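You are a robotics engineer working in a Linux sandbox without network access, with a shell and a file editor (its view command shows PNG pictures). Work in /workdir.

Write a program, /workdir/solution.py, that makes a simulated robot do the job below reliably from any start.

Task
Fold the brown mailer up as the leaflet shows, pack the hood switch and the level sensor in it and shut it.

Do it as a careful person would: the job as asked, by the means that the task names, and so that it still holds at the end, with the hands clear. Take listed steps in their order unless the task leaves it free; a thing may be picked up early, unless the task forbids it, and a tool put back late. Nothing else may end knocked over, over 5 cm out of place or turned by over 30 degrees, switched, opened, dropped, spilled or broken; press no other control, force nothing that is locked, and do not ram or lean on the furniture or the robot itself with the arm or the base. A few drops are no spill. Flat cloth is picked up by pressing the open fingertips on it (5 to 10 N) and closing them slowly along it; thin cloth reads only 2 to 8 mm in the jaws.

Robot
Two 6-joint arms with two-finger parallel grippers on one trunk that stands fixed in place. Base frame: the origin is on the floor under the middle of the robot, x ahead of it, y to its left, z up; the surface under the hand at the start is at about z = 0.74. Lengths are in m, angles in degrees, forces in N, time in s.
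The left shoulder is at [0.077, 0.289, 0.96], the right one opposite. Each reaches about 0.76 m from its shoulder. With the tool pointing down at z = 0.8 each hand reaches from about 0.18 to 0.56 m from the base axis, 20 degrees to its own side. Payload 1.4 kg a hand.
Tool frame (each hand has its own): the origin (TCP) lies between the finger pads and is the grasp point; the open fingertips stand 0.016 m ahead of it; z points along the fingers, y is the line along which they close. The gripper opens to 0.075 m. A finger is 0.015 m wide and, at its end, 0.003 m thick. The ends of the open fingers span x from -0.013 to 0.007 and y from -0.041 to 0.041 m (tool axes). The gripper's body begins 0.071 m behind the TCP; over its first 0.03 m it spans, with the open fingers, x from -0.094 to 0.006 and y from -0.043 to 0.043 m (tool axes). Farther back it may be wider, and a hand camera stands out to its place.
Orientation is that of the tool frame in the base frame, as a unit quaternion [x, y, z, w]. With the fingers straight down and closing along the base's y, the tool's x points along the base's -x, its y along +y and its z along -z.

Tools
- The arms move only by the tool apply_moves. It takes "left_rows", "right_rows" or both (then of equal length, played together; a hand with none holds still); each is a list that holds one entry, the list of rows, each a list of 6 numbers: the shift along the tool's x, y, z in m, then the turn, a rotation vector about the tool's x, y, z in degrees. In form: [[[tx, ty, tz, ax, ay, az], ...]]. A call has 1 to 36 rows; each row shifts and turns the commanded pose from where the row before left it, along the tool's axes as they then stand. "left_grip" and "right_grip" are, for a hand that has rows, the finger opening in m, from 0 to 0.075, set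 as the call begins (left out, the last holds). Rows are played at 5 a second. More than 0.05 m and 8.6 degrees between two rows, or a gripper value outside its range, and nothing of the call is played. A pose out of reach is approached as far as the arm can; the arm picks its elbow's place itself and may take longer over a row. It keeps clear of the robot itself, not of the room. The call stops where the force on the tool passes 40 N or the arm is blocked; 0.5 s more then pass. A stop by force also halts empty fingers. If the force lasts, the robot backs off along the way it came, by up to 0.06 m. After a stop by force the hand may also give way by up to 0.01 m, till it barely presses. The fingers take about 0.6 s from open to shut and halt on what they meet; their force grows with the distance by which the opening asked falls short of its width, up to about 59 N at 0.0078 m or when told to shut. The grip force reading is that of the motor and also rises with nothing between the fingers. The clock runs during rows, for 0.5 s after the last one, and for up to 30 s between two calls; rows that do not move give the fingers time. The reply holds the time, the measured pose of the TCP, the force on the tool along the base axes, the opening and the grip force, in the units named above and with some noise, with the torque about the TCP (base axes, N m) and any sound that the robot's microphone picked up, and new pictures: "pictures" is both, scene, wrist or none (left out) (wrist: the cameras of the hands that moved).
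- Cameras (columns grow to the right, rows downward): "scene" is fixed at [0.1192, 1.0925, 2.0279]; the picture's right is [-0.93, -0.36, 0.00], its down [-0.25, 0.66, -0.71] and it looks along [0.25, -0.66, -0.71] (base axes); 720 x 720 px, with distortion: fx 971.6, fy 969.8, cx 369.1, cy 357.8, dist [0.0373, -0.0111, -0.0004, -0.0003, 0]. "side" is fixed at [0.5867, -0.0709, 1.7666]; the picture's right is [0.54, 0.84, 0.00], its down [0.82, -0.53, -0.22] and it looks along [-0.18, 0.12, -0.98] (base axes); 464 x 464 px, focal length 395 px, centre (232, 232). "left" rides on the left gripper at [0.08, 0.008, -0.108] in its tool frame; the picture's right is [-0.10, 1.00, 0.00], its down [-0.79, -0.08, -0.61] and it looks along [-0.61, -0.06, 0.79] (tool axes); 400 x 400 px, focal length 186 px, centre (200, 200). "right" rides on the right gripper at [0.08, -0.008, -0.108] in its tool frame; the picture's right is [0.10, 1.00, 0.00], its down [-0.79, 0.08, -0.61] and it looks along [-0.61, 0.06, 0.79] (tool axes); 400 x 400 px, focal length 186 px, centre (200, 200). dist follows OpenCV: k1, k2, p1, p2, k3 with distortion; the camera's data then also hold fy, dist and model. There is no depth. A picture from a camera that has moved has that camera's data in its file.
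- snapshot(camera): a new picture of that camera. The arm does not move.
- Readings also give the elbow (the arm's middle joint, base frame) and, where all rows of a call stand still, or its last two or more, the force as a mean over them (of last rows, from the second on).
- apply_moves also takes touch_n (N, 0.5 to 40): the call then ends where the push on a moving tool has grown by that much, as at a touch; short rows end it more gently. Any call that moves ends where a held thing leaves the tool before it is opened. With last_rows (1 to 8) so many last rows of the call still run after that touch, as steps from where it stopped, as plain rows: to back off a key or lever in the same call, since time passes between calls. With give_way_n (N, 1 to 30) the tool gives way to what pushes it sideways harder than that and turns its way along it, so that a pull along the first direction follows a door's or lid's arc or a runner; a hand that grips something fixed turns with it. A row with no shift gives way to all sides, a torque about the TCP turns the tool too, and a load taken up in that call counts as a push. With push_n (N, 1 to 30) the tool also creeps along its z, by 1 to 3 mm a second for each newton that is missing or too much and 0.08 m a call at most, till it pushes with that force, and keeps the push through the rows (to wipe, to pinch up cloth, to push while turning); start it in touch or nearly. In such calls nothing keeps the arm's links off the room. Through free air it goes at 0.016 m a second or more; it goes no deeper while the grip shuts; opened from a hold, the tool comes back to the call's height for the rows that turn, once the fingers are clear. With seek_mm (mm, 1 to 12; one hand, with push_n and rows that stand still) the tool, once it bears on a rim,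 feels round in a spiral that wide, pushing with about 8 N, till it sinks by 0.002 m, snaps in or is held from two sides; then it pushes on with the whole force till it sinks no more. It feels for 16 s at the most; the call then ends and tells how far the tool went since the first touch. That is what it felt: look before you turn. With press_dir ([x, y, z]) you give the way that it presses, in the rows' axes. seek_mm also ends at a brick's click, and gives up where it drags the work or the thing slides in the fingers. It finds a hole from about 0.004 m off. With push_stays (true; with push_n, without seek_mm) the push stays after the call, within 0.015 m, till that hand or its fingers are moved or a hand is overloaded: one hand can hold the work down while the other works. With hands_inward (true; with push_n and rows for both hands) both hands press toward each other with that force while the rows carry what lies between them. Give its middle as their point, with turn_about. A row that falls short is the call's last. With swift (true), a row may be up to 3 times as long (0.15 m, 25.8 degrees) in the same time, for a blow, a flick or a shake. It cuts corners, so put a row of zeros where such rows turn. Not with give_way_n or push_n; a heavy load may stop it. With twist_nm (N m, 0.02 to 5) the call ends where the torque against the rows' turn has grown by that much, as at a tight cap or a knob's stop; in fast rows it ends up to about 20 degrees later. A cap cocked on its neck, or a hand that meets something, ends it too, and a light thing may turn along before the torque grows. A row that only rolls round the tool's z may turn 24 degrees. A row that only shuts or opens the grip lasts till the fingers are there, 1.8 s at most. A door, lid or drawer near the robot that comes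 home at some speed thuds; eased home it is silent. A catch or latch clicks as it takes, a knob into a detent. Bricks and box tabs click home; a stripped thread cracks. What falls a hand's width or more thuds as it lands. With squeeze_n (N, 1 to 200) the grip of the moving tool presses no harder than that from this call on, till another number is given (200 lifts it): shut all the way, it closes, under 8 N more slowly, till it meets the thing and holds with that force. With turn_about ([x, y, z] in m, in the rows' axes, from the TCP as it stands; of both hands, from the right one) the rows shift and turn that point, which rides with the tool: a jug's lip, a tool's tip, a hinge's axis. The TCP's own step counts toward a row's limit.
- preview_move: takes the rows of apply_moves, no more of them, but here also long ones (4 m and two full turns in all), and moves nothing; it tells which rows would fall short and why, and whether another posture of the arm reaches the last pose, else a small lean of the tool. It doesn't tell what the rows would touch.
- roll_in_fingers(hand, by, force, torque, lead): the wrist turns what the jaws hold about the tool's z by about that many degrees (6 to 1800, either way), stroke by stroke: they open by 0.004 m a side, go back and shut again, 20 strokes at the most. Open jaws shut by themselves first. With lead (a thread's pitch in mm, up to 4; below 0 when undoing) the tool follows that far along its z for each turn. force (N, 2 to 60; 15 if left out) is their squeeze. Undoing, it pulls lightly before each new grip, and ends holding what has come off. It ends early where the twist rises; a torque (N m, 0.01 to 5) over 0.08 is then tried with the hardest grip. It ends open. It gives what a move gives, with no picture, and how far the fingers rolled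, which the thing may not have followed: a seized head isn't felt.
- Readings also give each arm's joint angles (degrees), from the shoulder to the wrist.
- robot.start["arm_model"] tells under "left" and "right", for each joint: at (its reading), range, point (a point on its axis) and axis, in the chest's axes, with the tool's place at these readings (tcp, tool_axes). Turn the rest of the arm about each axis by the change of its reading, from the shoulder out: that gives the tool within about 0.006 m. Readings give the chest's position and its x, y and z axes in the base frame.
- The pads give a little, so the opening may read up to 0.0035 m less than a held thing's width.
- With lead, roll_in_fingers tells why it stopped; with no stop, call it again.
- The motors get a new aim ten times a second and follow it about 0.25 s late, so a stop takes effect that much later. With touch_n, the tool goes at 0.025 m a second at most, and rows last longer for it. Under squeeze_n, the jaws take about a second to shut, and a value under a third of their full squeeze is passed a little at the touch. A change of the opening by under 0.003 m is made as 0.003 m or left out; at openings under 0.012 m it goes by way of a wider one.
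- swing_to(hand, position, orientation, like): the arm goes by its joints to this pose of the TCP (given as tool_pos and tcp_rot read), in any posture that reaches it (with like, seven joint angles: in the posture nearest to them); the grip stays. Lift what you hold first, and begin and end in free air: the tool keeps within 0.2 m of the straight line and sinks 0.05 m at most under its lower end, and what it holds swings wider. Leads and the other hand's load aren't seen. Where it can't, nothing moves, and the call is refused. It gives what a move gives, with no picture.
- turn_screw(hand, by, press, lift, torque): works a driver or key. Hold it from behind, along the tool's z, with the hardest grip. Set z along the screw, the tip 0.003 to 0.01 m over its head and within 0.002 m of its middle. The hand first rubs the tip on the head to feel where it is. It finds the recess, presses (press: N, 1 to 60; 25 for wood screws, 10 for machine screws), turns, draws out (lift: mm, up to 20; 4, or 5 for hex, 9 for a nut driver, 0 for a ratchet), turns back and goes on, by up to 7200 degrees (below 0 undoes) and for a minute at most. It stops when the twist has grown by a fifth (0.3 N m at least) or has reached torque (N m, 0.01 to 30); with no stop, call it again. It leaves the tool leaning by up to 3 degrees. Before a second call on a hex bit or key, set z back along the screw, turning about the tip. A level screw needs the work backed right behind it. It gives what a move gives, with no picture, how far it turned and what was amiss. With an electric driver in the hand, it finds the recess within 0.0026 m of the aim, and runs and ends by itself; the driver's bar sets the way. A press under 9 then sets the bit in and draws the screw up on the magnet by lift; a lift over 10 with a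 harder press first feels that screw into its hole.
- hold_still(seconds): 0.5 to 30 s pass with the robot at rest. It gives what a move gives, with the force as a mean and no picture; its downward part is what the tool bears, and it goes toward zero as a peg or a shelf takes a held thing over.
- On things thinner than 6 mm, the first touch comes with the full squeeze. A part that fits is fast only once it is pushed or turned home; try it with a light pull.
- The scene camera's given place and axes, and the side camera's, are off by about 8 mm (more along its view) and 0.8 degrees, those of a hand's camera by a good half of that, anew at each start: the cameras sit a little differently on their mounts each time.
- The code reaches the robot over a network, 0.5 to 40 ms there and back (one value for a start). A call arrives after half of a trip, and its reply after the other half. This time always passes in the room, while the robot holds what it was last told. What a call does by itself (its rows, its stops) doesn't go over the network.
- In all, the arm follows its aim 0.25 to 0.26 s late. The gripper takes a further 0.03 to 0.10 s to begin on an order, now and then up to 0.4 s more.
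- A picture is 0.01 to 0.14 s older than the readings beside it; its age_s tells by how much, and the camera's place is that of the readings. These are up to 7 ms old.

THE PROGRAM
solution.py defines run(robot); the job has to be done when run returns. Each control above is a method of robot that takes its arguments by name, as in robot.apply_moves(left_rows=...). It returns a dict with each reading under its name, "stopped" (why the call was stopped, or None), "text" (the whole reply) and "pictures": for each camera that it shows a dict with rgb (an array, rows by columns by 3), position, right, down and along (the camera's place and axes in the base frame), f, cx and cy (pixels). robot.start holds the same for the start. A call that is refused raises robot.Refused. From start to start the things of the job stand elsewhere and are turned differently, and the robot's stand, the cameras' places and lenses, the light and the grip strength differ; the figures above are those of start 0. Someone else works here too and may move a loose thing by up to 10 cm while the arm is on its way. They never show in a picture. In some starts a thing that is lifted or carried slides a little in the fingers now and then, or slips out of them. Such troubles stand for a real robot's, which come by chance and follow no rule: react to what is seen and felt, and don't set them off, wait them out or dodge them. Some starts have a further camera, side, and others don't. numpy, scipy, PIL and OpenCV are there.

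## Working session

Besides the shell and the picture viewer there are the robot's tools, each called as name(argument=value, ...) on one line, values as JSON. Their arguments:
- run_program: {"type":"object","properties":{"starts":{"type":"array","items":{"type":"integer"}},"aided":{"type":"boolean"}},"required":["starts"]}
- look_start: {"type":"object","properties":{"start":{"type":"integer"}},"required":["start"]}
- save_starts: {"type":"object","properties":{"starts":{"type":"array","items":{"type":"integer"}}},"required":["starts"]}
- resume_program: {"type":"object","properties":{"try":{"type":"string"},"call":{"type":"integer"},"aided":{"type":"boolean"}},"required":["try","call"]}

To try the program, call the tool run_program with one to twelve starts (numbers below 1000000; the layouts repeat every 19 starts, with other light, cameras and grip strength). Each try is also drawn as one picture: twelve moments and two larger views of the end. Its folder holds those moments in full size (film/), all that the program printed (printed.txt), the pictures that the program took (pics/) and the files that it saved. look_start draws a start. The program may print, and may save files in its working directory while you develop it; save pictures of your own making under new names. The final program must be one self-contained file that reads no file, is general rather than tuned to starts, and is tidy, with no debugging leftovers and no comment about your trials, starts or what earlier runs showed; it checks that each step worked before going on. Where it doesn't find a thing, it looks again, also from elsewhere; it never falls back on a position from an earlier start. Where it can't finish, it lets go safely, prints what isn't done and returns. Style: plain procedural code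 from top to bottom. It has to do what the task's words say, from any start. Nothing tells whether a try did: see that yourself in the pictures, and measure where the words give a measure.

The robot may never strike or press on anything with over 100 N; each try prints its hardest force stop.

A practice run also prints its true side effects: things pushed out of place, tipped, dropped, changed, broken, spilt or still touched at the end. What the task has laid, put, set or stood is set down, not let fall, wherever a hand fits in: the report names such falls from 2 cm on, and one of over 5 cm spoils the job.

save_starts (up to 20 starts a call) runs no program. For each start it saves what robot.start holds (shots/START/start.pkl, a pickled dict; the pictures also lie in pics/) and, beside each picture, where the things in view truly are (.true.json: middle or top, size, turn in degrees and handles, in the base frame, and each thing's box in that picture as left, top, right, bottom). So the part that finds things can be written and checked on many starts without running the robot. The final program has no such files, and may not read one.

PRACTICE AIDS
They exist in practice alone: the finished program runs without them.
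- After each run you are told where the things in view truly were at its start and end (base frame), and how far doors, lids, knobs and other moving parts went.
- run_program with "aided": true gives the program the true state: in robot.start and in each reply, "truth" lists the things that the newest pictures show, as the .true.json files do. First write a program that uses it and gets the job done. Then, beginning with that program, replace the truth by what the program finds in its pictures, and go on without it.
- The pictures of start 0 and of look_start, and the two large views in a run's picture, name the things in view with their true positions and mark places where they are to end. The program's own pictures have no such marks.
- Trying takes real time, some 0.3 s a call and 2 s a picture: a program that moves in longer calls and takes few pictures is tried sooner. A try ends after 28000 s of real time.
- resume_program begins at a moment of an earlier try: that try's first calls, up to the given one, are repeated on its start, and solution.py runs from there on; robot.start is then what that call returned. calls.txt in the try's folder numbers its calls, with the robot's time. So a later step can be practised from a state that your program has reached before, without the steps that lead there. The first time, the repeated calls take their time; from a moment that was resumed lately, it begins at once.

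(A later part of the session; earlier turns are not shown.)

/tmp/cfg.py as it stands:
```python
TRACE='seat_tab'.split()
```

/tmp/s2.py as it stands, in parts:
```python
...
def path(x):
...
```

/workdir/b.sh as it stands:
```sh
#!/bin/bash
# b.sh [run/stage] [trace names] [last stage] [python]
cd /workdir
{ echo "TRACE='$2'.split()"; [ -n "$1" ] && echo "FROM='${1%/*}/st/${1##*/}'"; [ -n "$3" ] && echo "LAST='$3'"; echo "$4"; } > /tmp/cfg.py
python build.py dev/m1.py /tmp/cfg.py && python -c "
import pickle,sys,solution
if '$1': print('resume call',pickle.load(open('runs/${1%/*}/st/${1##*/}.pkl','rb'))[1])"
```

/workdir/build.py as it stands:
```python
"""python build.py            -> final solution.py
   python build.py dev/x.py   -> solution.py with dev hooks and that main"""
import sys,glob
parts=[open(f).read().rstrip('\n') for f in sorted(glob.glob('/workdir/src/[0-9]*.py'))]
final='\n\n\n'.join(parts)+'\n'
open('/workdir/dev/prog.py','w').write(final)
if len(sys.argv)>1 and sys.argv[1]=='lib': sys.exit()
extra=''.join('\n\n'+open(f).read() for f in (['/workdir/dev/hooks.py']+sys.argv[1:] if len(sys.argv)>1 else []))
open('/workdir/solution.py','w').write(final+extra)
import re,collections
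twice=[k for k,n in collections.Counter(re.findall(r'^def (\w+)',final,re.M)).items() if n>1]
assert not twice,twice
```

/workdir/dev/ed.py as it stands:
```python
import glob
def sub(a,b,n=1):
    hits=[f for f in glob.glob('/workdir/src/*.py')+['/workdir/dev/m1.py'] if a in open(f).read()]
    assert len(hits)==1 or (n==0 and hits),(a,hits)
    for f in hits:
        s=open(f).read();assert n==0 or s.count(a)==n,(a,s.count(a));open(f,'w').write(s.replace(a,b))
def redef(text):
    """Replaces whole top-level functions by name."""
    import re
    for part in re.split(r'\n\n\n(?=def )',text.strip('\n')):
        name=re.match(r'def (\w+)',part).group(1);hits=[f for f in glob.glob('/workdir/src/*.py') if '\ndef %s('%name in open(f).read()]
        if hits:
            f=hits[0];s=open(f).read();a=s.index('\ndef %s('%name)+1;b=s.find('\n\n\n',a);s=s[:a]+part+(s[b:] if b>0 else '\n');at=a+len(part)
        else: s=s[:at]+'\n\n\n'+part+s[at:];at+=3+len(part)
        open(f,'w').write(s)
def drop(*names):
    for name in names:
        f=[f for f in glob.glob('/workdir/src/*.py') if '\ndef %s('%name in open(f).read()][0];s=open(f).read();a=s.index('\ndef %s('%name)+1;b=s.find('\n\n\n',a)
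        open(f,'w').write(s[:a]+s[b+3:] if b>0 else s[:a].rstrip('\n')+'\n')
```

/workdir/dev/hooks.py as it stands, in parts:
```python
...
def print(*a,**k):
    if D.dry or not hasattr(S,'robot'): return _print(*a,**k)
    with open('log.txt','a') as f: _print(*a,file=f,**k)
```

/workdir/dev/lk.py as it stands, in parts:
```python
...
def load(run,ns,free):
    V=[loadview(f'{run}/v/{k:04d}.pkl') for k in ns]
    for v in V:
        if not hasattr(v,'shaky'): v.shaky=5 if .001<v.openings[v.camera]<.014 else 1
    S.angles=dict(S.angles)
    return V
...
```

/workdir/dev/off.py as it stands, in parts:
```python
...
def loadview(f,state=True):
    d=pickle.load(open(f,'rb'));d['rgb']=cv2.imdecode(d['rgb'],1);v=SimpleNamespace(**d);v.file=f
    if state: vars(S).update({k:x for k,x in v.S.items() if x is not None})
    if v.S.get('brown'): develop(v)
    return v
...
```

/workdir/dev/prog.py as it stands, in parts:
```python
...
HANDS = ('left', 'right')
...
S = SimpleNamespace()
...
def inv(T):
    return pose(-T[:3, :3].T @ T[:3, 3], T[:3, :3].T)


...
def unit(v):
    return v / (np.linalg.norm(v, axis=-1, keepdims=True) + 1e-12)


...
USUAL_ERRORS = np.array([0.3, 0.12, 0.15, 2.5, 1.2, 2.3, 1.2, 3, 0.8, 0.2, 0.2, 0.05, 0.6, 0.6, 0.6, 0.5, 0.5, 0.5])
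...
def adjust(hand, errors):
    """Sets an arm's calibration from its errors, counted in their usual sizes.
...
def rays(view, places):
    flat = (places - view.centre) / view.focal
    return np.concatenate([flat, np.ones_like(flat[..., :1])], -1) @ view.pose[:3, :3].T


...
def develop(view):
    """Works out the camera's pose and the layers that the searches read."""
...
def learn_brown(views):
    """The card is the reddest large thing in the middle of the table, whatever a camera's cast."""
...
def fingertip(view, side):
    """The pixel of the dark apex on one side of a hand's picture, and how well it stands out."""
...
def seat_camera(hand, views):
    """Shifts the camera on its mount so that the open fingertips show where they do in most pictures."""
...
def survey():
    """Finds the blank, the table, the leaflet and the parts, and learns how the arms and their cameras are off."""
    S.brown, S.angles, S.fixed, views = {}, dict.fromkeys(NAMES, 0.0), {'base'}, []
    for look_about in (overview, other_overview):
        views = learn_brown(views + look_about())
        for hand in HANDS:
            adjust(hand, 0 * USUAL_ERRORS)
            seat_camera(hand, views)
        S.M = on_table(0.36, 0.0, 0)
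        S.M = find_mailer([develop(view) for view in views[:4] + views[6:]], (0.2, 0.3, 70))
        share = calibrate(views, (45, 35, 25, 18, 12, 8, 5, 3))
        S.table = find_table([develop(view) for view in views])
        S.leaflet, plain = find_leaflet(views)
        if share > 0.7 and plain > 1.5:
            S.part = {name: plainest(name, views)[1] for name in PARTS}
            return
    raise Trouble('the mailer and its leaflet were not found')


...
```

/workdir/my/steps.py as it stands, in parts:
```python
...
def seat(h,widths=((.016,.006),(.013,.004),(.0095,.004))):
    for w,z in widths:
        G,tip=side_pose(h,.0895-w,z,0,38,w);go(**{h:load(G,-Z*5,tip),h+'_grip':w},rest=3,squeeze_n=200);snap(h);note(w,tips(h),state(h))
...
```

View /tmp/tips.png

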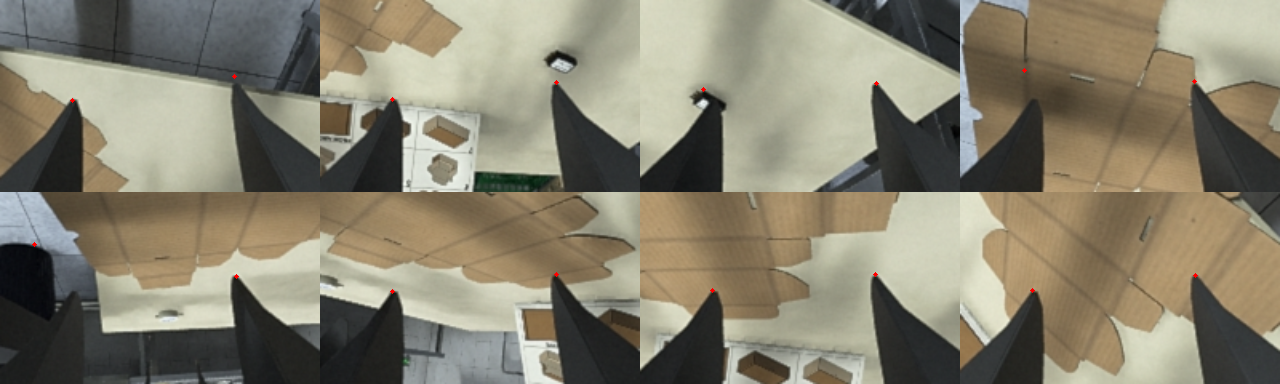

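```bash
cd /workdir && PYTHONPATH=dev python - <<'E'
from ed import *
redef('''def seat_camera(hand, views):
    """Shifts the camera on its mount so that the open fingertips show where they do in most pictures."""
    for view in [develop(view) for view in views if view.camera == hand]:
        tips = np.array([fingertip(view, side) for side in (-1, 1)])
        S.tips[hand].append(rays(view, tips) @ (view.pose @ inv(S.seat[hand]))[:3, :3])
    seen = np.array(S.tips[hand])
    alike = (np.linalg.norm(seen[:, None] - seen, axis=-1, keepdims=True) < 0.005).mean(0)
    a, b = unit((seen * (alike / alike.max(0)) ** 10).sum(0))
    depths = np.linalg.lstsq(np.c_[-a, b], Y * 0.0796, rcond=None)[0]
    if np.linalg.norm(np.c_[-a, b] @ depths - Y * 0.0796) < 0.0025 and alike.max(0).min() > 1.5 / len(seen):
        S.seat[hand][:3, 3] = [0.0059, 0, 0.0157] - np.c_[a, b] @ depths / 2
        adjust(hand, S.errors[hand])
''')
E
cat > /tmp/t.py <<'E'
exec(open('/workdir/dev/off.py').read())
for f0 in sorted(glob.glob('/workdir/runs/12[0-4]*/st/back*.pkl')):
    run=f0.split('/')[3];st,n0,_=pickle.load(open(f0,'rb'))
    if not os.path.exists(f'/workdir/runs/{run}/st/survey.pkl'): continue
    looks=pickle.load(open(f'/workdir/runs/{run}/looks.pkl','rb'));last=max(max(l[0]) for l in looks if max(l[0])<n0)
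    fs=sorted(glob.glob(f'/workdir/runs/{run}/v/*.pkl'));A=[loadview(f) for f in fs[:6]];B=[loadview(f) for f in fs if last<int(f[-8:-4])<=n0]
    vars(S).update(pickle.load(open(f'/workdir/runs/{run}/st/survey.pkl','rb'))[0]);S.tips={h:[] for h in HANDS};out=[]
    for h in HANDS:
        e=lambda:'%.1f'%(np.linalg.norm(S.seat[h][:3,3]-st['seat'][h][:3,3])*1000)
        o=[e()]
        for vs in(A,B): seat_camera(h,vs);o.append(e())
        out.append('>'.join(o))
    print(run[9:],*out,end=' | ')
E
python /tmp/t.py
```

```text
101 8.9>0.1>0.3 3.5>0.2>0.0 | 102 5.9>0.2>0.2 3.8>0.3>0.1 | 103 5.5>0.4>0.2 4.1>0.2>0.1 | 85 6.5>0.2>0.0 5.2>0.2>0.1 | 86 8.1>0.1>0.1 7.0>0.0>0.1 | 88 4.4>0.2>0.1 9.2>0.1>0.2 | 92 3.8>3.8>0.1 5.7>0.2>0.1 | 93 5.8>0.2>0.1 3.0>0.1>0.0 | 95 4.6>0.2>0.1 1.0>0.1>0.0 | 96 12.4>0.5>0.2 8.5>0.3>0.2 | 97 2.9>1.3>0.4 14.5>0.2>0.2 | 98 3.6>3.6>0.0 4.1>0.4>0.1 | 100 8.0>0.2>0.1 4.7>0.1>0.1 | 104 6.6>0.3>0.2 9.1>0.0>0.1 | 107 5.4>0.1>0.2 6.1>0.3>0.2 | 112 4.8>0.5>0.2 10.6>0.4>0.1 | 116 11.8>0.4>0.1 1.5>0.1>0.1 | 120 9.7>0.5>0.0 9.0>0.5>0.2 | 87 3.7>0.6>0.1 3.1>0.5>0.2 | 89 3.7>3.7>0.4 3.1>0.4>0.1 | 90 1.9>0.1>0.1 5.9>0.2>0.1 | 91 13.7>0.1>0.1 6.0>0.1>0.1 | 94 6.2>0.2>0.1 2.2>0.0>0.1 | 99 3.0>0.9>0.1 14.1>0.6>0.2 | 136 10.9>10.9>0.1 5.7>0.3>0.1 | 142 4.7>4.7>0.1 7.8>0.1>0.1 | 
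```

```bash
cd /workdir && PYTHONPATH=dev python - <<'E'
from ed import *
sub('''    """Shifts the camera on its mount so that the open fingertips show where they do in most pictures."""''',
'''    """Shifts the camera on its mount so that the open fingertips show as in most pictures; tells if these agree."""''')
sub('''    if np.linalg.norm(np.c_[-a, b] @ depths - Y * 0.0796) < 0.0025 and alike.max(0).min() > 1.5 / len(seen):
        S.seat[hand][:3, 3] = [0.0059, 0, 0.0157] - np.c_[a, b] @ depths / 2
        adjust(hand, S.errors[hand])
''','''    agreed = np.linalg.norm(np.c_[-a, b] @ depths - Y * 0.0796) < 0.0025 and alike.max(0).min() > 1.5 / len(seen)
    if agreed:
        S.seat[hand][:3, 3] = [0.0059, 0, 0.0157] - np.c_[a, b] @ depths / 2
        adjust(hand, S.errors[hand])
    return agreed
''')
sub('''        views = learn_brown(views + look_about())
        for hand in HANDS:
            adjust(hand, 0 * USUAL_ERRORS)
            seat_camera(hand, views)
''','''        fresh = look_about()
        views = learn_brown(views + fresh)
        for hand in HANDS:
            adjust(hand, 0 * USUAL_ERRORS)
        if not all([seat_camera(hand, fresh) for hand in HANDS]) and look_about is overview:
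            continue
''')
E
./b.sh "" "seat_tab" "" "
def displace(hand,spot):
    if D.dry or getattr(D,'moved',0): return
    D.moved=1;print('DISPLACE',spot)
    for h in HANDS: release(h)
    look(*HANDS);hold_lid(hand);G=lid_grasp(hand,91);t=on_table(*spot)
    move({hand:[pose(Z*.002)@tool(hand),t@pose(Z*.002)@G,t@G]},.015,4,1);S.M=t;release(hand);look(*HANDS)
def x0(): return D.robot.start['truth'][[t['name'] for t in D.robot.start['truth']].index('brown mailer')]['centre'][0]
BEFORE['tuckl']=lambda: abs(x0()-.463)<.001 and displace('left',(.406,-.19,7))
BEFORE['tuckr']=lambda: abs(x0()-.463)<.001 and displace('right',(.406,.19,-7))
BEFORE['packh']=lambda: abs(x0()-.26)<.001 and displace('left',(.32,.02,5))
" && python dev/dry.py 3 | cut -c1-200
```

```text
start 3
The mailer is folded, packed and shut.
722s out:drag[13, 44, 30, 222, 193] packl:put_in[18, 81, 31, 226, 215] wingl:views_of[26, 2, 106, 340, 280] wingl:steady[25, 2, 150, 472, 310] wingl:crack[26, 2, 101, 278, 277] wingl:sweep[20, 2, 127,
```

run_program(starts=[133,136,142,149,139,144,145,146,147,148,150,151], aided=true)

```text
start 133: the program ran to its end; ended at 552 s after 383 calls; force stops 0; side effects: none; picture: runs/126_start133/film.png
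truly, at the start (base frame, m): brown mailer middle [0.441, -0.029, 0.741], turned -88.0 degrees; hood switch middle [0.491, 0.303, 0.748], turned -63.0 degrees; brown mailer inside top [0.445, -0.029, 0.743], turned -88.0 degrees; level sensor middle [0.547, -0.329, 0.748], turned -83.0 degrees; brown mailer left front ear middle [0.363, 0.074, 0.741], turned to -0.0 degrees (shut 90.0, open 0.0); brown mailer left outer wall middle [0.438, 0.087, 0.741], turned to -0.0 degrees (shut 90.0, open 0.0); brown mailer left wall top middle [0.437, 0.118, 0.741], turned to -0.0 degrees (shut 90.0, open 0.0); brown mailer left inner wall middle [0.436, 0.148, 0.741], turned to -0.0 degrees (shut 90.0, open 0.0); brown mailer front wall middle [0.365, -0.032, 0.741], turned to 0.0 degrees (shut 90.0, open 0.0); brown mailer left back ear middle [0.513, 0.079, 0.741], turned to 0.0 degrees (shut 90.0, open 0.0); brown mailer back wall middle [0.518, -0.027, 0.741], turned to -0.0 degrees (shut 90.0, open 0.0); brown mailer right front ear middle [0.37, -0.138, 0.741], turned to -0.0 degrees (shut 90.0, open 0.0); brown mailer right outer wall middle [0.445, -0.145, 0.741], turned to -0.0 degrees (shut 90.0, open 0.0); brown mailer left lid wing middle [0.59, 0.073, 0.741], turned to 0.0 degrees (shut 90.0, open 0.0); brown mailer lid middle [0.593, -0.024, 0.741], turned to -0.0 degrees (shut 90.0, open 0.0); brown mailer right wall top middle [0.446, -0.176, 0.741], turned to -0.0 degrees (shut 90.0, open 0.0)
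truly, at the end (base frame, m): brown mailer middle [0.409, 0.07, 0.741], turned -82.0 degrees; hood switch middle [0.503, 0.449, 0.748], turned 1.0 degrees; brown mailer inside top [0.413, 0.071, 0.743], turned -82.0 degrees; level sensor middle [0.47, -0.446, 0.748], turned -114.0 degrees; brown mailer left lid wing middle [0.446, 0.173, 0.844], turned to -9.1 degrees (shut 90.0, open 0.0); brown mailer right wall top middle [0.421, -0.014, 0.796], turned to 94.1 degrees (shut 90.0, open 0.0); brown mailer right front ear middle [0.393, -0.018, 0.768], turned to 89.7 degrees (shut 90.0, open 0.0); brown mailer right outer wall middle [0.422, -0.017, 0.769], turned to 89.5 degrees (shut 90.0, open 0.0); brown mailer right inner wall middle [0.421, -0.01, 0.769], turned to 85.2 degrees (shut 90.0, open 0.0); brown mailer left back ear middle [0.425, 0.156, 0.767], turned to 97.2 degrees (shut 90.0, open 0.0); brown mailer right lid wing middle [0.471, -0.019, 0.844], turned to -1.3 degrees (shut 90.0, open 0.0); brown mailer left wall top middle [0.389, 0.216, 0.742], turned to 0.0 degrees (shut 90.0, open 0.0); brown mailer left inner wall middle [0.384, 0.245, 0.742], turned to 0.0 degrees (shut 90.0, open 0.0); brown mailer left outer wall middle [0.393, 0.185, 0.742], turned to 0.1 degrees (shut 90.0, open 0.0); brown mailer right back ear middle [0.448, -0.01, 0.767], turned to 89.9 degrees (shut 90.0, open 0.0); brown mailer left front ear middle [0.369, 0.151, 0.768], turned to 88.3 degrees (shut 90.0, open 0.0)
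truly, parts that move: brown mailer left front ear turns from 90 (shut) to 0 (open) degrees: -0 at the start, -29.6 to 155.8 on the way, 88.3 at the end; brown mailer left outer wall turns from 90 (shut) to 0 (open) degrees: -0 at the start, -0 to 2.8 on the way, 0.1 at the end; brown mailer left wall top turns from 90 (shut) to 0 (open) degrees: -0 at the start, -0 to 0.1 on the way, 0 at the end; brown mailer left inner wall turns from 90 (shut) to 0 (open) degrees: -0 at the start, -0 to -0 on the way, 0 at the end; brown mailer front wall turns from 90 (shut) to 0 (open) degrees: 0 at the start, -0.1 to 92.9 on the way, 88.6 at the end; brown mailer left back ear turns from 90 (shut) to 0 (open) degrees: 0 at the start, -25.4 to 172 on the way, 97.2 at the end; brown mailer back wall turns from 90 (shut) to 0 (open) degrees: -0 at the start, -0 to 144.2 on the way, 90.7 at the end; brown mailer right front ear turns from 90 (shut) to 0 (open) degrees: -0 at the start, -28.9 to 162.6 on the way, 89.7 at the end
trying again, since the right hand has missed the top of the side wall
trying again, since the right hand has missed the top of the side wall
trying again, since the right hand has missed the top of the side wall
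trying again, since the right hand has missed the top of the side wall
Not done: folding the mailer, packing the hood switch, packing the level sensor, shutting the mailer, since the right hand has missed the top of the side wall.

start 136: the program ran to its end; ended at 965 s after 661 calls; force stops 1, the hardest at 40 N; side effects: none; picture: runs/126_start136/film.png
truly, at the start (base frame, m): brown mailer middle [0.43, 0.027, 0.741], turned -111.0 degrees; hood switch middle [0.494, 0.356, 0.748], turned -81.0 degrees; brown mailer inside top [0.434, 0.026, 0.743], turned -111.0 degrees; level sensor middle [0.462, -0.303, 0.748], turned -89.0 degrees; brown mailer right inner wall middle [0.366, -0.137, 0.741], turned to -0.0 degrees (shut 90.0, open 0.0); brown mailer right front ear middle [0.322, -0.044, 0.741], turned to -0.0 degrees (shut 90.0, open 0.0); brown mailer right wall top middle [0.377, -0.11, 0.741], turned to -0.0 degrees (shut 90.0, open 0.0); brown mailer right outer wall middle [0.388, -0.081, 0.741], turned to -0.0 degrees (shut 90.0, open 0.0); brown mailer right back ear middle [0.462, -0.099, 0.741], turned to 0.0 degrees (shut 90.0, open 0.0); brown mailer front wall middle [0.36, 0.055, 0.741], turned to 0.0 degrees (shut 90.0, open 0.0); brown mailer left front ear middle [0.399, 0.153, 0.741], turned to -0.0 degrees (shut 90.0, open 0.0); brown mailer left outer wall middle [0.473, 0.135, 0.741], turned to -0.0 degrees (shut 90.0, open 0.0); brown mailer left wall top middle [0.484, 0.164, 0.741], turned to -0.0 degrees (shut 90.0, open 0.0); brown mailer back wall middle [0.502, -0.001, 0.741], turned to -0.0 degrees (shut 90.0, open 0.0); brown mailer right lid wing middle [0.536, -0.118, 0.741], turned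 to 0.0 degrees (shut 90.0, open 0.0); brown mailer left inner wall middle [0.495, 0.192, 0.741], turned to -0.0 degrees (shut 90.0, open 0.0)
truly, at the end (base frame, m): brown mailer middle [0.4, -0.044, 0.741], turned -80.0 degrees; hood switch middle [0.392, -0.012, 0.751], turned -170.0 degrees; level sensor middle [0.398, -0.072, 0.751], turned -18.0 degrees; brown mailer left wall top middle [0.385, 0.04, 0.796], turned to 93.8 degrees (shut 90.0, open 0.0); brown mailer right wall top middle [0.414, -0.128, 0.796], turned to 94.1 degrees (shut 90.0, open 0.0); brown mailer left outer wall middle [0.385, 0.044, 0.769], turned to 89.5 degrees (shut 90.0, open 0.0); brown mailer right outer wall middle [0.414, -0.131, 0.769], turned to 89.5 degrees (shut 90.0, open 0.0); brown mailer left front ear middle [0.357, 0.036, 0.768], turned to 89.4 degrees (shut 90.0, open 0.0); brown mailer right front ear middle [0.386, -0.132, 0.768], turned to 89.4 degrees (shut 90.0, open 0.0); brown mailer left lid wing middle [0.388, 0.032, 0.774], turned to 90.2 degrees (shut 90.0, open 0.0); brown mailer right lid wing middle [0.413, -0.118, 0.775], turned to 94.7 degrees (shut 90.0, open 0.0); brown mailer left inner wall middle [0.386, 0.037, 0.769], turned to 85.5 degrees (shut 90.0, open 0.0); brown mailer right inner wall middle [0.413, -0.124, 0.769], turned to 85.2 degrees (shut 90.0, open 0.0); brown mailer left back ear middle [0.412, 0.045, 0.767], turned to 89.5 degrees (shut 90.0, open 0.0); brown mailer right back ear middle [0.441, -0.123, 0.767], turned to 89.7 degrees (shut 90.0, open 0.0); brown mailer lid middle [0.4, -0.044, 0.794], turned to 91.5 degrees (shut 90.0, open 0.0)
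truly, parts that move: brown mailer right inner wall turns from 90 (shut) to 0 (open) degrees: -0 at the start, -0 to 102 on the way, 85.2 at the end; brown mailer right front ear turns from 90 (shut) to 0 (open) degrees: -0 at the start, -29.1 to 150.4 on the way, 89.4 at the end; brown mailer right wall top turns from 90 (shut) to 0 (open) degrees: -0 at the start, -0 to 98.9 on the way, 94.1 at the end; brown mailer right outer wall turns from 90 (shut) to 0 (open) degrees: -0 at the start, -0 to 90.5 on the way, 89.5 at the end; brown mailer right back ear turns from 90 (shut) to 0 (open) degrees: 0 at the start, -26.6 to 172 on the way, 89.7 at the end; brown mailer front wall turns from 90 (shut) to 0 (open) degrees: 0 at the start, 0 to 92.9 on the way, 89.2 at the end; brown mailer left front ear turns from 90 (shut) to 0 (open) degrees: -0 at the start, -28.5 to 158.9 on the way, 89.4 at the end; brown mailer left outer wall turns from 90 (shut) to 0 (open) degrees: -0 at the start, -0 to 90.5 on the way, 89.5 at the end
trying again, since the left hand has missed the top of the side wall
trying again, since the left hand has missed the top of the side wall
#417 STOP stopped in row 10 (left hand): the force on the tool passed its limit at 40 N (the readings are from after the
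trying again, since stopped in row 10 (left hand): the force on the tool passed its limit at 40 N (the readings are from after the
trying again, since the hinge "right wing" stands at only 81 degrees
The mailer is folded, packed and shut.

start 142: the program ran to its end; ended at 659 s after 475 calls; force stops 1, the hardest at 105 N; side effects: none; picture: runs/126_start142/film.png
truly, at the start (base frame, m): brown mailer middle [0.463, -0.087, 0.741], turned -104.0 degrees; hood switch middle [0.57, 0.149, 0.748], turned -113.0 degrees; brown mailer inside top [0.467, -0.088, 0.743], turned -104.0 degrees; level sensor middle [0.437, -0.504, 0.748], turned -78.0 degrees; brown mailer right front ear middle [0.365, -0.172, 0.741], turned to -0.0 degrees (shut 90.0, open 0.0); brown mailer right inner wall middle [0.421, -0.259, 0.741], turned to -0.0 degrees (shut 90.0, open 0.0); brown mailer right wall top middle [0.428, -0.23, 0.741], turned to -0.0 degrees (shut 90.0, open 0.0); brown mailer right outer wall middle [0.436, -0.2, 0.741], turned to -0.0 degrees (shut 90.0, open 0.0); brown mailer front wall middle [0.389, -0.069, 0.741], turned to 0.0 degrees (shut 90.0, open 0.0); brown mailer right back ear middle [0.511, -0.208, 0.741], turned to 0.0 degrees (shut 90.0, open 0.0); brown mailer back wall middle [0.537, -0.105, 0.741], turned to -0.0 degrees (shut 90.0, open 0.0); brown mailer right lid wing middle [0.588, -0.216, 0.741], turned to 0.0 degrees (shut 90.0, open 0.0); brown mailer left front ear middle [0.415, 0.034, 0.741], turned to -0.0 degrees (shut 90.0, open 0.0); brown mailer left outer wall middle [0.49, 0.026, 0.741], turned to -0.0 degrees (shut 90.0, open 0.0); brown mailer lid middle [0.61, -0.122, 0.741], turned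 to -0.0 degrees (shut 90.0, open 0.0); brown mailer left back ear middle [0.56, -0.001, 0.741], turned to 0.0 degrees (shut 90.0, open 0.0)
truly, at the end (base frame, m): brown mailer middle [0.413, -0.06, 0.741], turned -92.0 degrees; hood switch middle [0.449, 0.433, 0.748], turned -177.0 degrees; brown mailer inside top [0.417, -0.06, 0.743], turned -92.0 degrees; level sensor middle [0.437, -0.504, 0.748], turned -78.0 degrees; brown mailer right lid wing middle [0.458, -0.158, 0.844], turned to -0.5 degrees (shut 90.0, open 0.0); brown mailer left wall top middle [0.417, 0.025, 0.796], turned to 94.0 degrees (shut 90.0, open 0.0); brown mailer left front ear middle [0.389, 0.026, 0.768], turned to 89.4 degrees (shut 90.0, open 0.0); brown mailer right wall top middle [0.41, -0.145, 0.796], turned to 93.9 degrees (shut 90.0, open 0.0); brown mailer left outer wall middle [0.417, 0.029, 0.769], turned to 89.5 degrees (shut 90.0, open 0.0); brown mailer left inner wall middle [0.417, 0.022, 0.769], turned to 85.3 degrees (shut 90.0, open 0.0); brown mailer right back ear middle [0.438, -0.146, 0.767], turned to 89.4 degrees (shut 90.0, open 0.0); brown mailer left lid wing middle [0.468, 0.035, 0.844], turned to -10.0 degrees (shut 90.0, open 0.0); brown mailer right outer wall middle [0.41, -0.148, 0.769], turned to 89.5 degrees (shut 90.0, open 0.0); brown mailer right inner wall middle [0.41, -0.141, 0.769], turned to 85.4 degrees (shut 90.0, open 0.0); brown mailer left back ear middle [0.444, 0.024, 0.767], turned to 89.4 degrees (shut 90.0, open 0.0); brown mailer right front ear middle [0.382, -0.144, 0.768], turned to 89.4 degrees (shut 90.0, open 0.0)
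truly, parts that move: brown mailer right front ear turns from 90 (shut) to 0 (open) degrees: -0 at the start, -26.8 to 164.4 on the way, 89.4 at the end; brown mailer right inner wall turns from 90 (shut) to 0 (open) degrees: -0 at the start, -0 to 109.7 on the way, 85.4 at the end; brown mailer right wall top turns from 90 (shut) to 0 (open) degrees: -0 at the start, -0 to 98 on the way, 93.9 at the end; brown mailer right outer wall turns from 90 (shut) to 0 (open) degrees: -0 at the start, -0 to 90.6 on the way, 89.5 at the end; brown mailer front wall turns from 90 (shut) to 0 (open) degrees: 0 at the start, 0 to 92.9 on the way, 89.5 at the end; brown mailer right back ear turns from 90 (shut) to 0 (open) degrees: 0 at the start, -27.7 to 172 on the way, 89.4 at the end; brown mailer back wall turns from 90 (shut) to 0 (open) degrees: -0 at the start, -0 to 146.9 on the way, 90.5 at the end; brown mailer right lid wing turns from 90 (shut) to 0 (open) degrees: 0 at the start, -1.2 to 0.7 on the way, -0.5 at the end
#247 STOP stopped in row 12 (right hand): the force on the tool passed its limit at 105 N (the readings are from after t
trying again, since stopped in row 12 (right hand): the force on the tool passed its limit at 105 N (the readings are from after t
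trying again, since the left hand has missed the top of the side wall
trying again, since the left hand has missed the top of the side wall
trying again, since the left hand has missed the top of the side wall
trying again, since the left hand has missed the top of the side wall
Not done: folding the mailer, packing the hood switch, packing the level sensor, shutting the mailer, since the left hand has missed the top of the side wall.

start 149: the program ran to its end; ended at 720 s after 507 calls; force stops 0; side effects: none; picture: runs/126_start149/film.png
truly, at the start (base frame, m): brown mailer middle [0.26, 0.023, 0.741], turned -101.0 degrees; hood switch middle [0.403, 0.282, 0.748], turned -93.0 degrees; brown mailer inside top [0.264, 0.023, 0.743], turned -101.0 degrees; level sensor middle [0.275, -0.333, 0.748], turned -116.0 degrees; brown mailer right back ear middle [0.314, -0.095, 0.741], turned to 0.0 degrees (shut 90.0, open 0.0); brown mailer right wall top middle [0.233, -0.121, 0.741], turned to -0.0 degrees (shut 90.0, open 0.0); brown mailer right inner wall middle [0.227, -0.15, 0.741], turned to -0.0 degrees (shut 90.0, open 0.0); brown mailer right outer wall middle [0.238, -0.09, 0.741], turned to -0.0 degrees (shut 90.0, open 0.0); brown mailer right lid wing middle [0.391, -0.1, 0.741], turned to 0.0 degrees (shut 90.0, open 0.0); brown mailer back wall middle [0.335, 0.009, 0.741], turned to -0.0 degrees (shut 90.0, open 0.0); brown mailer right front ear middle [0.167, -0.067, 0.741], turned to -0.0 degrees (shut 90.0, open 0.0); brown mailer lid middle [0.409, -0.005, 0.741], turned to -0.0 degrees (shut 90.0, open 0.0); brown mailer front wall middle [0.185, 0.038, 0.741], turned to 0.0 degrees (shut 90.0, open 0.0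); brown mailer tuck flap middle [0.479, -0.018, 0.741], turned to -0.0 degrees (shut 90.0, open 0.0); brown mailer left back ear middle [0.353, 0.114, 0.741], turned to 0.0 degrees (shut 90.0, open 0.0); brown mailer left lid wing middle [0.427, 0.09, 0.741], turned to 0.0 degrees (shut 90.0, open 0.0)
truly, at the end (base frame, m): brown mailer middle [0.396, 0.112, 0.741], turned -88.0 degrees; hood switch middle [0.387, 0.45, 0.748], turned -173.0 degrees; brown mailer inside top [0.4, 0.112, 0.743], turned -88.0 degrees; level sensor middle [0.407, -0.443, 0.748], turned 146.0 degrees; brown mailer left lid wing middle [0.44, 0.211, 0.844], turned to -1.4 degrees (shut 90.0, open 0.0); brown mailer right wall top middle [0.4, 0.027, 0.796], turned to 94.1 degrees (shut 90.0, open 0.0); brown mailer right front ear middle [0.372, 0.026, 0.768], turned to 89.4 degrees (shut 90.0, open 0.0); brown mailer left wall top middle [0.393, 0.197, 0.796], turned to 93.3 degrees (shut 90.0, open 0.0); brown mailer right outer wall middle [0.4, 0.024, 0.769], turned to 89.5 degrees (shut 90.0, open 0.0); brown mailer right inner wall middle [0.4, 0.031, 0.769], turned to 85.2 degrees (shut 90.0, open 0.0); brown mailer left back ear middle [0.421, 0.198, 0.767], turned to 89.4 degrees (shut 90.0, open 0.0); brown mailer right lid wing middle [0.451, 0.018, 0.844], turned to -11.1 degrees (shut 90.0, open 0.0); brown mailer left outer wall middle [0.393, 0.201, 0.769], turned to 89.5 degrees (shut 90.0, open 0.0); brown mailer left inner wall middle [0.393, 0.194, 0.769], turned to 85.9 degrees (shut 90.0, open 0.0); brown mailer right back ear middle [0.427, 0.028, 0.767], turned to 89.5 degrees (shut 90.0, open 0.0); brown mailer left front ear middle [0.365, 0.196, 0.768],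 turned to 89.4 degrees (shut 90.0, open 0.0)
truly, parts that move: brown mailer right back ear turns from 90 (shut) to 0 (open) degrees: 0 at the start, -28.5 to 172 on the way, 89.5 at the end; brown mailer right wall top turns from 90 (shut) to 0 (open) degrees: -0 at the start, -0 to 98.9 on the way, 94.1 at the end; brown mailer right inner wall turns from 90 (shut) to 0 (open) degrees: -0 at the start, -0 to 109.6 on the way, 85.2 at the end; brown mailer right outer wall turns from 90 (shut) to 0 (open) degrees: -0 at the start, -0 to 90.5 on the way, 89.5 at the end; brown mailer right lid wing turns from 90 (shut) to 0 (open) degrees: 0 at the start, -36 to 0.1 on the way, -11.1 at the end; brown mailer back wall turns from 90 (shut) to 0 (open) degrees: -0 at the start, -0 to 147.3 on the way, 90.7 at the end; brown mailer right front ear turns from 90 (shut) to 0 (open) degrees: -0 at the start, -28.9 to 151.5 on the way, 89.4 at the end; brown mailer lid turns from 90 (shut) to 0 (open) degrees: -0 at the start, -1.2 to 9.9 on the way, 1.5 at the end
trying again, since the left hand has missed the top of the side wall
trying again, since the right hand has missed the top of the side wall
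trying again, since the right hand has missed the top of the side wall
trying again, since the right hand has missed the top of the side wall
trying again, since the right hand has missed the top of the side wall
Not done: folding the mailer, packing the hood switch, packing the level sensor, shutting the mailer, since the right hand has missed the top of the side wall.

start 139: the program ran to its end; ended at 859 s after 552 calls; force stops 0; side effects: none; picture: runs/126_start139/film.png
truly, at the start (base frame, m): brown mailer middle [0.443, 0.048, 0.741], turned -52.0 degrees; hood switch middle [0.443, 0.412, 0.748], turned -104.0 degrees; brown mailer inside top [0.446, 0.05, 0.743], turned -52.0 degrees; level sensor middle [0.597, -0.2, 0.748], turned -77.0 degrees; brown mailer left inner wall middle [0.334, 0.187, 0.741], turned to -0.0 degrees (shut 90.0, open 0.0); brown mailer left wall top middle [0.352, 0.163, 0.741], turned to -0.0 degrees (shut 90.0, open 0.0); brown mailer right front ear middle [0.45, -0.082, 0.741], turned to -0.0 degrees (shut 90.0, open 0.0)
truly, at the end (base frame, m): brown mailer middle [0.397, -0.021, 0.741], turned -78.0 degrees; hood switch middle [0.383, 0.008, 0.751], turned -162.0 degrees; brown mailer inside top [0.401, -0.02, 0.743], turned -78.0 degrees; level sensor middle [0.394, -0.049, 0.751], turned -19.0 degrees; brown mailer left wall top middle [0.379, 0.062, 0.796], turned to 93.7 degrees (shut 90.0, open 0.0); brown mailer right wall top middle [0.415, -0.104, 0.796], turned to 93.9 degrees (shut 90.0, open 0.0); brown mailer left outer wall middle [0.379, 0.066, 0.769], turned to 89.5 degrees (shut 90.0, open 0.0); brown mailer left front ear middle [0.352, 0.056, 0.768], turned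 to 89.4 degrees (shut 90.0, open 0.0); brown mailer right outer wall middle [0.416, -0.108, 0.769], turned to 89.5 degrees (shut 90.0, open 0.0); brown mailer left lid wing middle [0.382, 0.055, 0.774], turned to 89.5 degrees (shut 90.0, open 0.0); brown mailer right lid wing middle [0.414, -0.096, 0.774], turned to 89.0 degrees (shut 90.0, open 0.0); brown mailer right front ear middle [0.387, -0.11, 0.768], turned to 89.4 degrees (shut 90.0, open 0.0); brown mailer left inner wall middle [0.38, 0.059, 0.769], turned to 85.6 degrees (shut 90.0, open 0.0); brown mailer right inner wall middle [0.414, -0.101, 0.769], turned to 85.3 degrees (shut 90.0, open 0.0); brown mailer right back ear middle [0.442, -0.098, 0.767], turned to 89.4 degrees (shut 90.0, open 0.0); brown mailer left back ear middle [0.406, 0.068, 0.767], turned to 89.4 degrees (shut 90.0, open 0.0)
truly, parts that move: brown mailer left inner wall turns from 90 (shut) to 0 (open) degrees: -0 at the start, -0 to 111.4 on the way, 85.6 at the end; brown mailer left wall top turns from 90 (shut) to 0 (open) degrees: -0 at the start, -0 to 98.4 on the way, 93.7 at the end; brown mailer right front ear turns from 90 (shut) to 0 (open) degrees: -0 at the start, -29.7 to 149.4 on the way, 89.4 at the end; brown mailer left front ear turns from 90 (shut) to 0 (open) degrees: -0 at the start, -27.1 to 153.3 on the way, 89.4 at the end; brown mailer left outer wall turns from 90 (shut) to 0 (open) degrees: -0 at the start, -0 to 90.5 on the way, 89.5 at the end; brown mailer left back ear turns from 90 (shut) to 0 (open) degrees: 0 at the start, -25.9 to 169.5 on the way, 89.4 at the end; brown mailer front wall turns from 90 (shut) to 0 (open) degrees: 0 at the start, 0 to 92.9 on the way, 89.2 at the end; brown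 mailer left lid wing turns from 90 (shut) to 0 (open) degrees: 0 at the start, -1.6 to 162.8 on the way, 89.5 at the end
trying again, since the left hand has missed the top of the side wall
The mailer is folded, packed and shut.

start 144: the program ran to its end; ended at 949 s after 636 calls; force stops 0; side effects: none; picture: runs/126_start144/film.png
truly, at the start (base frame, m): brown mailer middle [0.434, -0.189, 0.741], turned -66.0 degrees; hood switch middle [0.536, 0.177, 0.748], turned -87.0 degrees; brown mailer inside top [0.438, -0.187, 0.743], turned -66.0 degrees; level sensor middle [0.433, -0.431, 0.748], turned -124.0 degrees; brown mailer right front ear middle [0.409, -0.316, 0.741], turned to -0.0 degrees (shut 90.0, open 0.0); brown mailer front wall middle [0.365, -0.22, 0.741], turned to 0.0 degrees (shut 90.0, open 0.0); brown mailer right inner wall middle [0.506, -0.35, 0.741], turned to -0.0 degrees (shut 90.0, open 0.0); brown mailer right wall top middle [0.494, -0.323, 0.741], turned to -0.0 degrees (shut 90.0, open 0.0); brown mailer right outer wall middle [0.482, -0.295, 0.741], turned to -0.0 degrees (shut 90.0, open 0.0)
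truly, at the end (base frame, m): brown mailer middle [0.395, 0.026, 0.741], turned -102.0 degrees; hood switch middle [0.403, 0.062, 0.751], turned -12.0 degrees; brown mailer inside top [0.399, 0.025, 0.743], turned -102.0 degrees; level sensor middle [0.38, 0.0, 0.751], turned -39.0 degrees; brown mailer right wall top middle [0.377, -0.058, 0.796], turned to 92.9 degrees (shut 90.0, open 0.0); brown mailer left wall top middle [0.412, 0.109, 0.796], turned to 93.9 degrees (shut 90.0, open 0.0); brown mailer right outer wall middle [0.377, -0.061, 0.769], turned to 89.5 degrees (shut 90.0, open 0.0); brown mailer right front ear middle [0.35, -0.052, 0.768], turned to 89.4 degrees (shut 90.0, open 0.0); brown mailer right lid wing middle [0.38, -0.05, 0.774], turned to 89.4 degrees (shut 90.0, open 0.0); brown mailer right inner wall middle [0.378, -0.054, 0.769], turned to 86.4 degrees (shut 90.0, open 0.0); brown mailer left outer wall middle [0.413, 0.113, 0.769], turned to 89.5 degrees (shut 90.0, open 0.0); brown mailer left lid wing middle [0.412, 0.101, 0.774], turned to 89.0 degrees (shut 90.0, open 0.0); brown mailer left front ear middle [0.385, 0.115, 0.768], turned to 89.4 degrees (shut 90.0, open 0.0); brown mailer left inner wall middle [0.412, 0.106, 0.769], turned to 85.4 degrees (shut 90.0, open 0.0); brown mailer right back ear middle [0.404, -0.063, 0.767], turned to 89.4 degrees (shut 90.0, open 0.0); brown mailer left back ear middle [0.439, 0.104, 0.767], turned to 89.4 degrees (shut 90.0, open 0.0)
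truly, parts that move: brown mailer right front ear turns from 90 (shut) to 0 (open) degrees: -0 at the start, -27.5 to 162.1 on the way, 89.4 at the end; brown mailer front wall turns from 90 (shut) to 0 (open) degrees: 0 at the start, 0 to 92.9 on the way, 89.2 at the end; brown mailer right inner wall turns from 90 (shut) to 0 (open) degrees: -0 at the start, -0 to 111.5 on the way, 86.4 at the end; brown mailer right wall top turns from 90 (shut) to 0 (open) degrees: -0 at the start, -0 to 97.8 on the way, 92.9 at the end; brown mailer right outer wall turns from 90 (shut) to 0 (open) degrees: -0 at the start, -0 to 90.6 on the way, 89.5 at the end; brown mailer left front ear turns from 90 (shut) to 0 (open) degrees: -0 at the start, -29.5 to 147.8 on the way, 89.4 at the end; brown mailer left outer wall turns from 90 (shut) to 0 (open) degrees: -0 at the start, -0 to 90.5 on the way, 89.5 at the end; brown mailer left wall top turns from 90 (shut) to 0 (open) degrees: -0 at the start, -0 to 98.9 on the way, 93.9 at the end
trying again, since the hinge "left back ear" stands at only 1 degrees
trying again, since the right hand has missed the top of the side wall
trying again, since the right hand has missed the top of the side wall
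trying again, since the right hand has missed the top of the side wall
The mailer is folded, packed and shut.

start 145: the program ran to its end; ended at 593 s after 416 calls; force stops 0; side effects: none; picture: runs/126_start145/film.png
truly, at the start (base frame, m): brown mailer middle [0.28, 0.053, 0.741], turned -72.0 degrees; hood switch middle [0.344, 0.392, 0.748], turned -66.0 degrees; brown mailer inside top [0.284, 0.054, 0.743], turned -72.0 degrees; level sensor middle [0.397, -0.223, 0.748], turned -98.0 degrees; brown mailer right front ear middle [0.242, -0.071, 0.741], turned to -0.0 degrees (shut 90.0, open 0.0); brown mailer right outer wall middle [0.317, -0.057, 0.741], turned to -0.0 degrees (shut 90.0, open 0.0); brown mailer right wall top middle [0.326, -0.087, 0.741], turned to -0.0 degrees (shut 90.0, open 0.0); brown mailer front wall middle [0.208, 0.029, 0.741], turned to 0.0 degrees (shut 90.0, open 0.0); brown mailer right inner wall middle [0.335, -0.115, 0.741], turned to -0.0 degrees (shut 90.0, open 0.0); brown mailer right back ear middle [0.385, -0.025, 0.741], turned to 0.0 degrees (shut 90.0, open 0.0); brown mailer back wall middle [0.353, 0.077, 0.741], turned to -0.0 degrees (shut 90.0, open 0.0); brown mailer left front ear middle [0.176, 0.13, 0.741], turned to -0.0 degrees (shut 90.0, open 0.0); brown mailer right lid wing middle [0.455, 0.008, 0.741], turned to 0.0 degrees (shut 90.0, open 0.0); brown mailer left outer wall middle [0.244, 0.163, 0.741], turned to -0.0 degrees (shut 90.0, open 0.0); brown mailer lid middle [0.424, 0.1, 0.741], turned to -0.0 degrees (shut 90.0, open 0.0); brown mailer left back ear middle [0.319, 0.177, 0.741], turned to 0.0 degrees (shut 90.0, open 0.0)
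truly, at the end (base frame, m): brown mailer middle [0.401, -0.052, 0.741], turned -91.0 degrees; hood switch middle [0.385, 0.45, 0.748], turned -1.0 degrees; brown mailer inside top [0.405, -0.052, 0.743], turned -91.0 degrees; level sensor middle [0.369, -0.445, 0.748], turned -31.0 degrees; brown mailer right lid wing middle [0.448, -0.15, 0.844], turned to -6.2 degrees (shut 90.0, open 0.0); brown mailer left wall top middle [0.402, 0.033, 0.796], turned to 94.1 degrees (shut 90.0, open 0.0); brown mailer left front ear middle [0.374, 0.034, 0.768], turned to 89.4 degrees (shut 90.0, open 0.0); brown mailer left outer wall middle [0.403, 0.037, 0.769], turned to 89.5 degrees (shut 90.0, open 0.0); brown mailer left inner wall middle [0.402, 0.03, 0.769], turned to 85.1 degrees (shut 90.0, open 0.0); brown mailer left lid wing middle [0.453, 0.044, 0.844], turned to -7.3 degrees (shut 90.0, open 0.0); brown mailer right back ear middle [0.427, -0.135, 0.767], turned to 97.3 degrees (shut 90.0, open 0.0); brown mailer right wall top middle [0.398, -0.199, 0.742], turned to 0.9 degrees (shut 90.0, open 0.0); brown mailer right inner wall middle [0.397, -0.229, 0.744], turned to 1.0 degrees (shut 90.0, open 0.0); brown mailer left back ear middle [0.43, 0.033, 0.767], turned to 89.4 degrees (shut 90.0, open 0.0); brown mailer right outer wall middle [0.398, -0.168, 0.742], turned to 0.8 degrees (shut 90.0, open 0.0); brown mailer right front ear middle [0.37, -0.139, 0.768], turned to 81.9 degrees (shut 90.0, open 0.0)
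truly, parts that move: brown mailer right front ear turns from 90 (shut) to 0 (open) degrees: -0 at the start, -29.1 to 143.3 on the way, 81.9 at the end; brown mailer right outer wall turns from 90 (shut) to 0 (open) degrees: -0 at the start, -0 to 3.1 on the way, 0.8 at the end; brown mailer right wall top turns from 90 (shut) to 0 (open) degrees: -0 at the start, -0 to 3.3 on the way, 0.9 at the end; brown mailer front wall turns from 90 (shut) to 0 (open) degrees: 0 at the start, 0 to 92.9 on the way, 88.6 at the end; brown mailer right inner wall turns from 90 (shut) to 0 (open) degrees: -0 at the start, -0 to 1.5 on the way, 1 at the end; brown mailer right back ear turns from 90 (shut) to 0 (open) degrees: 0 at the start, -23.1 to 172 on the way, 97.3 at the end; brown mailer back wall turns from 90 (shut) to 0 (open) degrees: -0 at the start, -0 to 145.8 on the way, 90.5 at the end; brown mailer left front ear turns from 90 (shut) to 0 (open) degrees: -0 at the start, -27.2 to 147.3 on the way, 89.4 at the end
trying again, since the left hand has missed the top of the side wall
trying again, since the left hand has missed the top of the side wall
trying again, since the left hand has missed the top of the side wall
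trying again, since the left hand has missed the top of the side wall
Not done: folding the mailer, packing the hood switch, packing the level sensor, shutting the mailer, since the left hand has missed the top of the side wall.

start 146: the program ran to its end; ended at 961 s after 665 calls; force stops 0; side effects: none; picture: runs/126_start146/film.png
truly, at the start (base frame, m): brown mailer middle [0.34, -0.037, 0.741], turned -93.0 degrees; hood switch middle [0.396, 0.359, 0.748], turned -58.0 degrees; brown mailer inside top [0.344, -0.037, 0.743], turned -93.0 degrees; level sensor middle [0.443, -0.24, 0.748], turned -94.0 degrees; brown mailer left inner wall middle [0.349, 0.14, 0.741], turned to -0.0 degrees (shut 90.0, open 0.0); brown mailer left wall top middle [0.348, 0.11, 0.741], turned to -0.0 degrees (shut 90.0, open 0.0); brown mailer left front ear middle [0.271, 0.073, 0.741], turned to -0.0 degrees (shut 90.0, open 0.0); brown mailer left outer wall middle [0.346, 0.079, 0.741], turned to -0.0 degrees (shut 90.0, open 0.0); brown mailer left back ear middle [0.42, 0.065, 0.741], turned to 0.0 degrees (shut 90.0, open 0.0); brown mailer front wall middle [0.264, -0.033, 0.741], turned to 0.0 degrees (shut 90.0, open 0.0); brown mailer back wall middle [0.417, -0.041, 0.741], turned to -0.0 degrees (shut 90.0, open 0.0); brown mailer left lid wing middle [0.497, 0.052, 0.741], turned to 0.0 degrees (shut 90.0, open 0.0); brown mailer lid middle [0.491, -0.045, 0.741], turned to -0.0 degrees (shut 90.0, open 0.0); brown mailer right front ear middle [0.26, -0.139, 0.741], turned to -0.0 degrees (shut 90.0, open 0.0); brown mailer right outer wall middle [0.334, -0.153, 0.741], turned to -0.0 degrees (shut 90.0, open 0.0); brown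 mailer right back ear middle [0.409, -0.147, 0.741], turned to 0.0 degrees (shut 90.0, open 0.0)
truly, at the end (base frame, m): brown mailer middle [0.395, 0.039, 0.741], turned -103.0 degrees; hood switch middle [0.411, 0.072, 0.751], turned -13.0 degrees; brown mailer inside top [0.399, 0.038, 0.743], turned -103.0 degrees; level sensor middle [0.381, 0.011, 0.751], turned -43.0 degrees; brown mailer right wall top middle [0.376, -0.044, 0.797], turned to 88.4 degrees (shut 90.0, open 0.0); brown mailer left wall top middle [0.415, 0.122, 0.796], turned to 94.0 degrees (shut 90.0, open 0.0); brown mailer right outer wall middle [0.376, -0.047, 0.769], turned to 89.5 degrees (shut 90.0, open 0.0); brown mailer right front ear middle [0.349, -0.038, 0.768], turned to 89.4 degrees (shut 90.0, open 0.0); brown mailer right lid wing middle [0.379, -0.037, 0.774], turned to 89.5 degrees (shut 90.0, open 0.0); brown mailer right inner wall middle [0.377, -0.04, 0.77], turned to 90.8 degrees (shut 90.0, open 0.0); brown mailer left outer wall middle [0.415, 0.125, 0.769], turned to 89.5 degrees (shut 90.0, open 0.0); brown mailer left lid wing middle [0.414, 0.114, 0.774], turned to 89.7 degrees (shut 90.0, open 0.0); brown mailer left front ear middle [0.387, 0.128, 0.768], turned to 89.4 degrees (shut 90.0, open 0.0); brown mailer left inner wall middle [0.414, 0.118, 0.769], turned to 85.2 degrees (shut 90.0, open 0.0); brown mailer right back ear middle [0.403, -0.05, 0.767], turned to 89.4 degrees (shut 90.0, open 0.0); brown mailer left back ear middle [0.441, 0.116, 0.767], turned to 89.5 degrees (shut 90.0, open 0.0)
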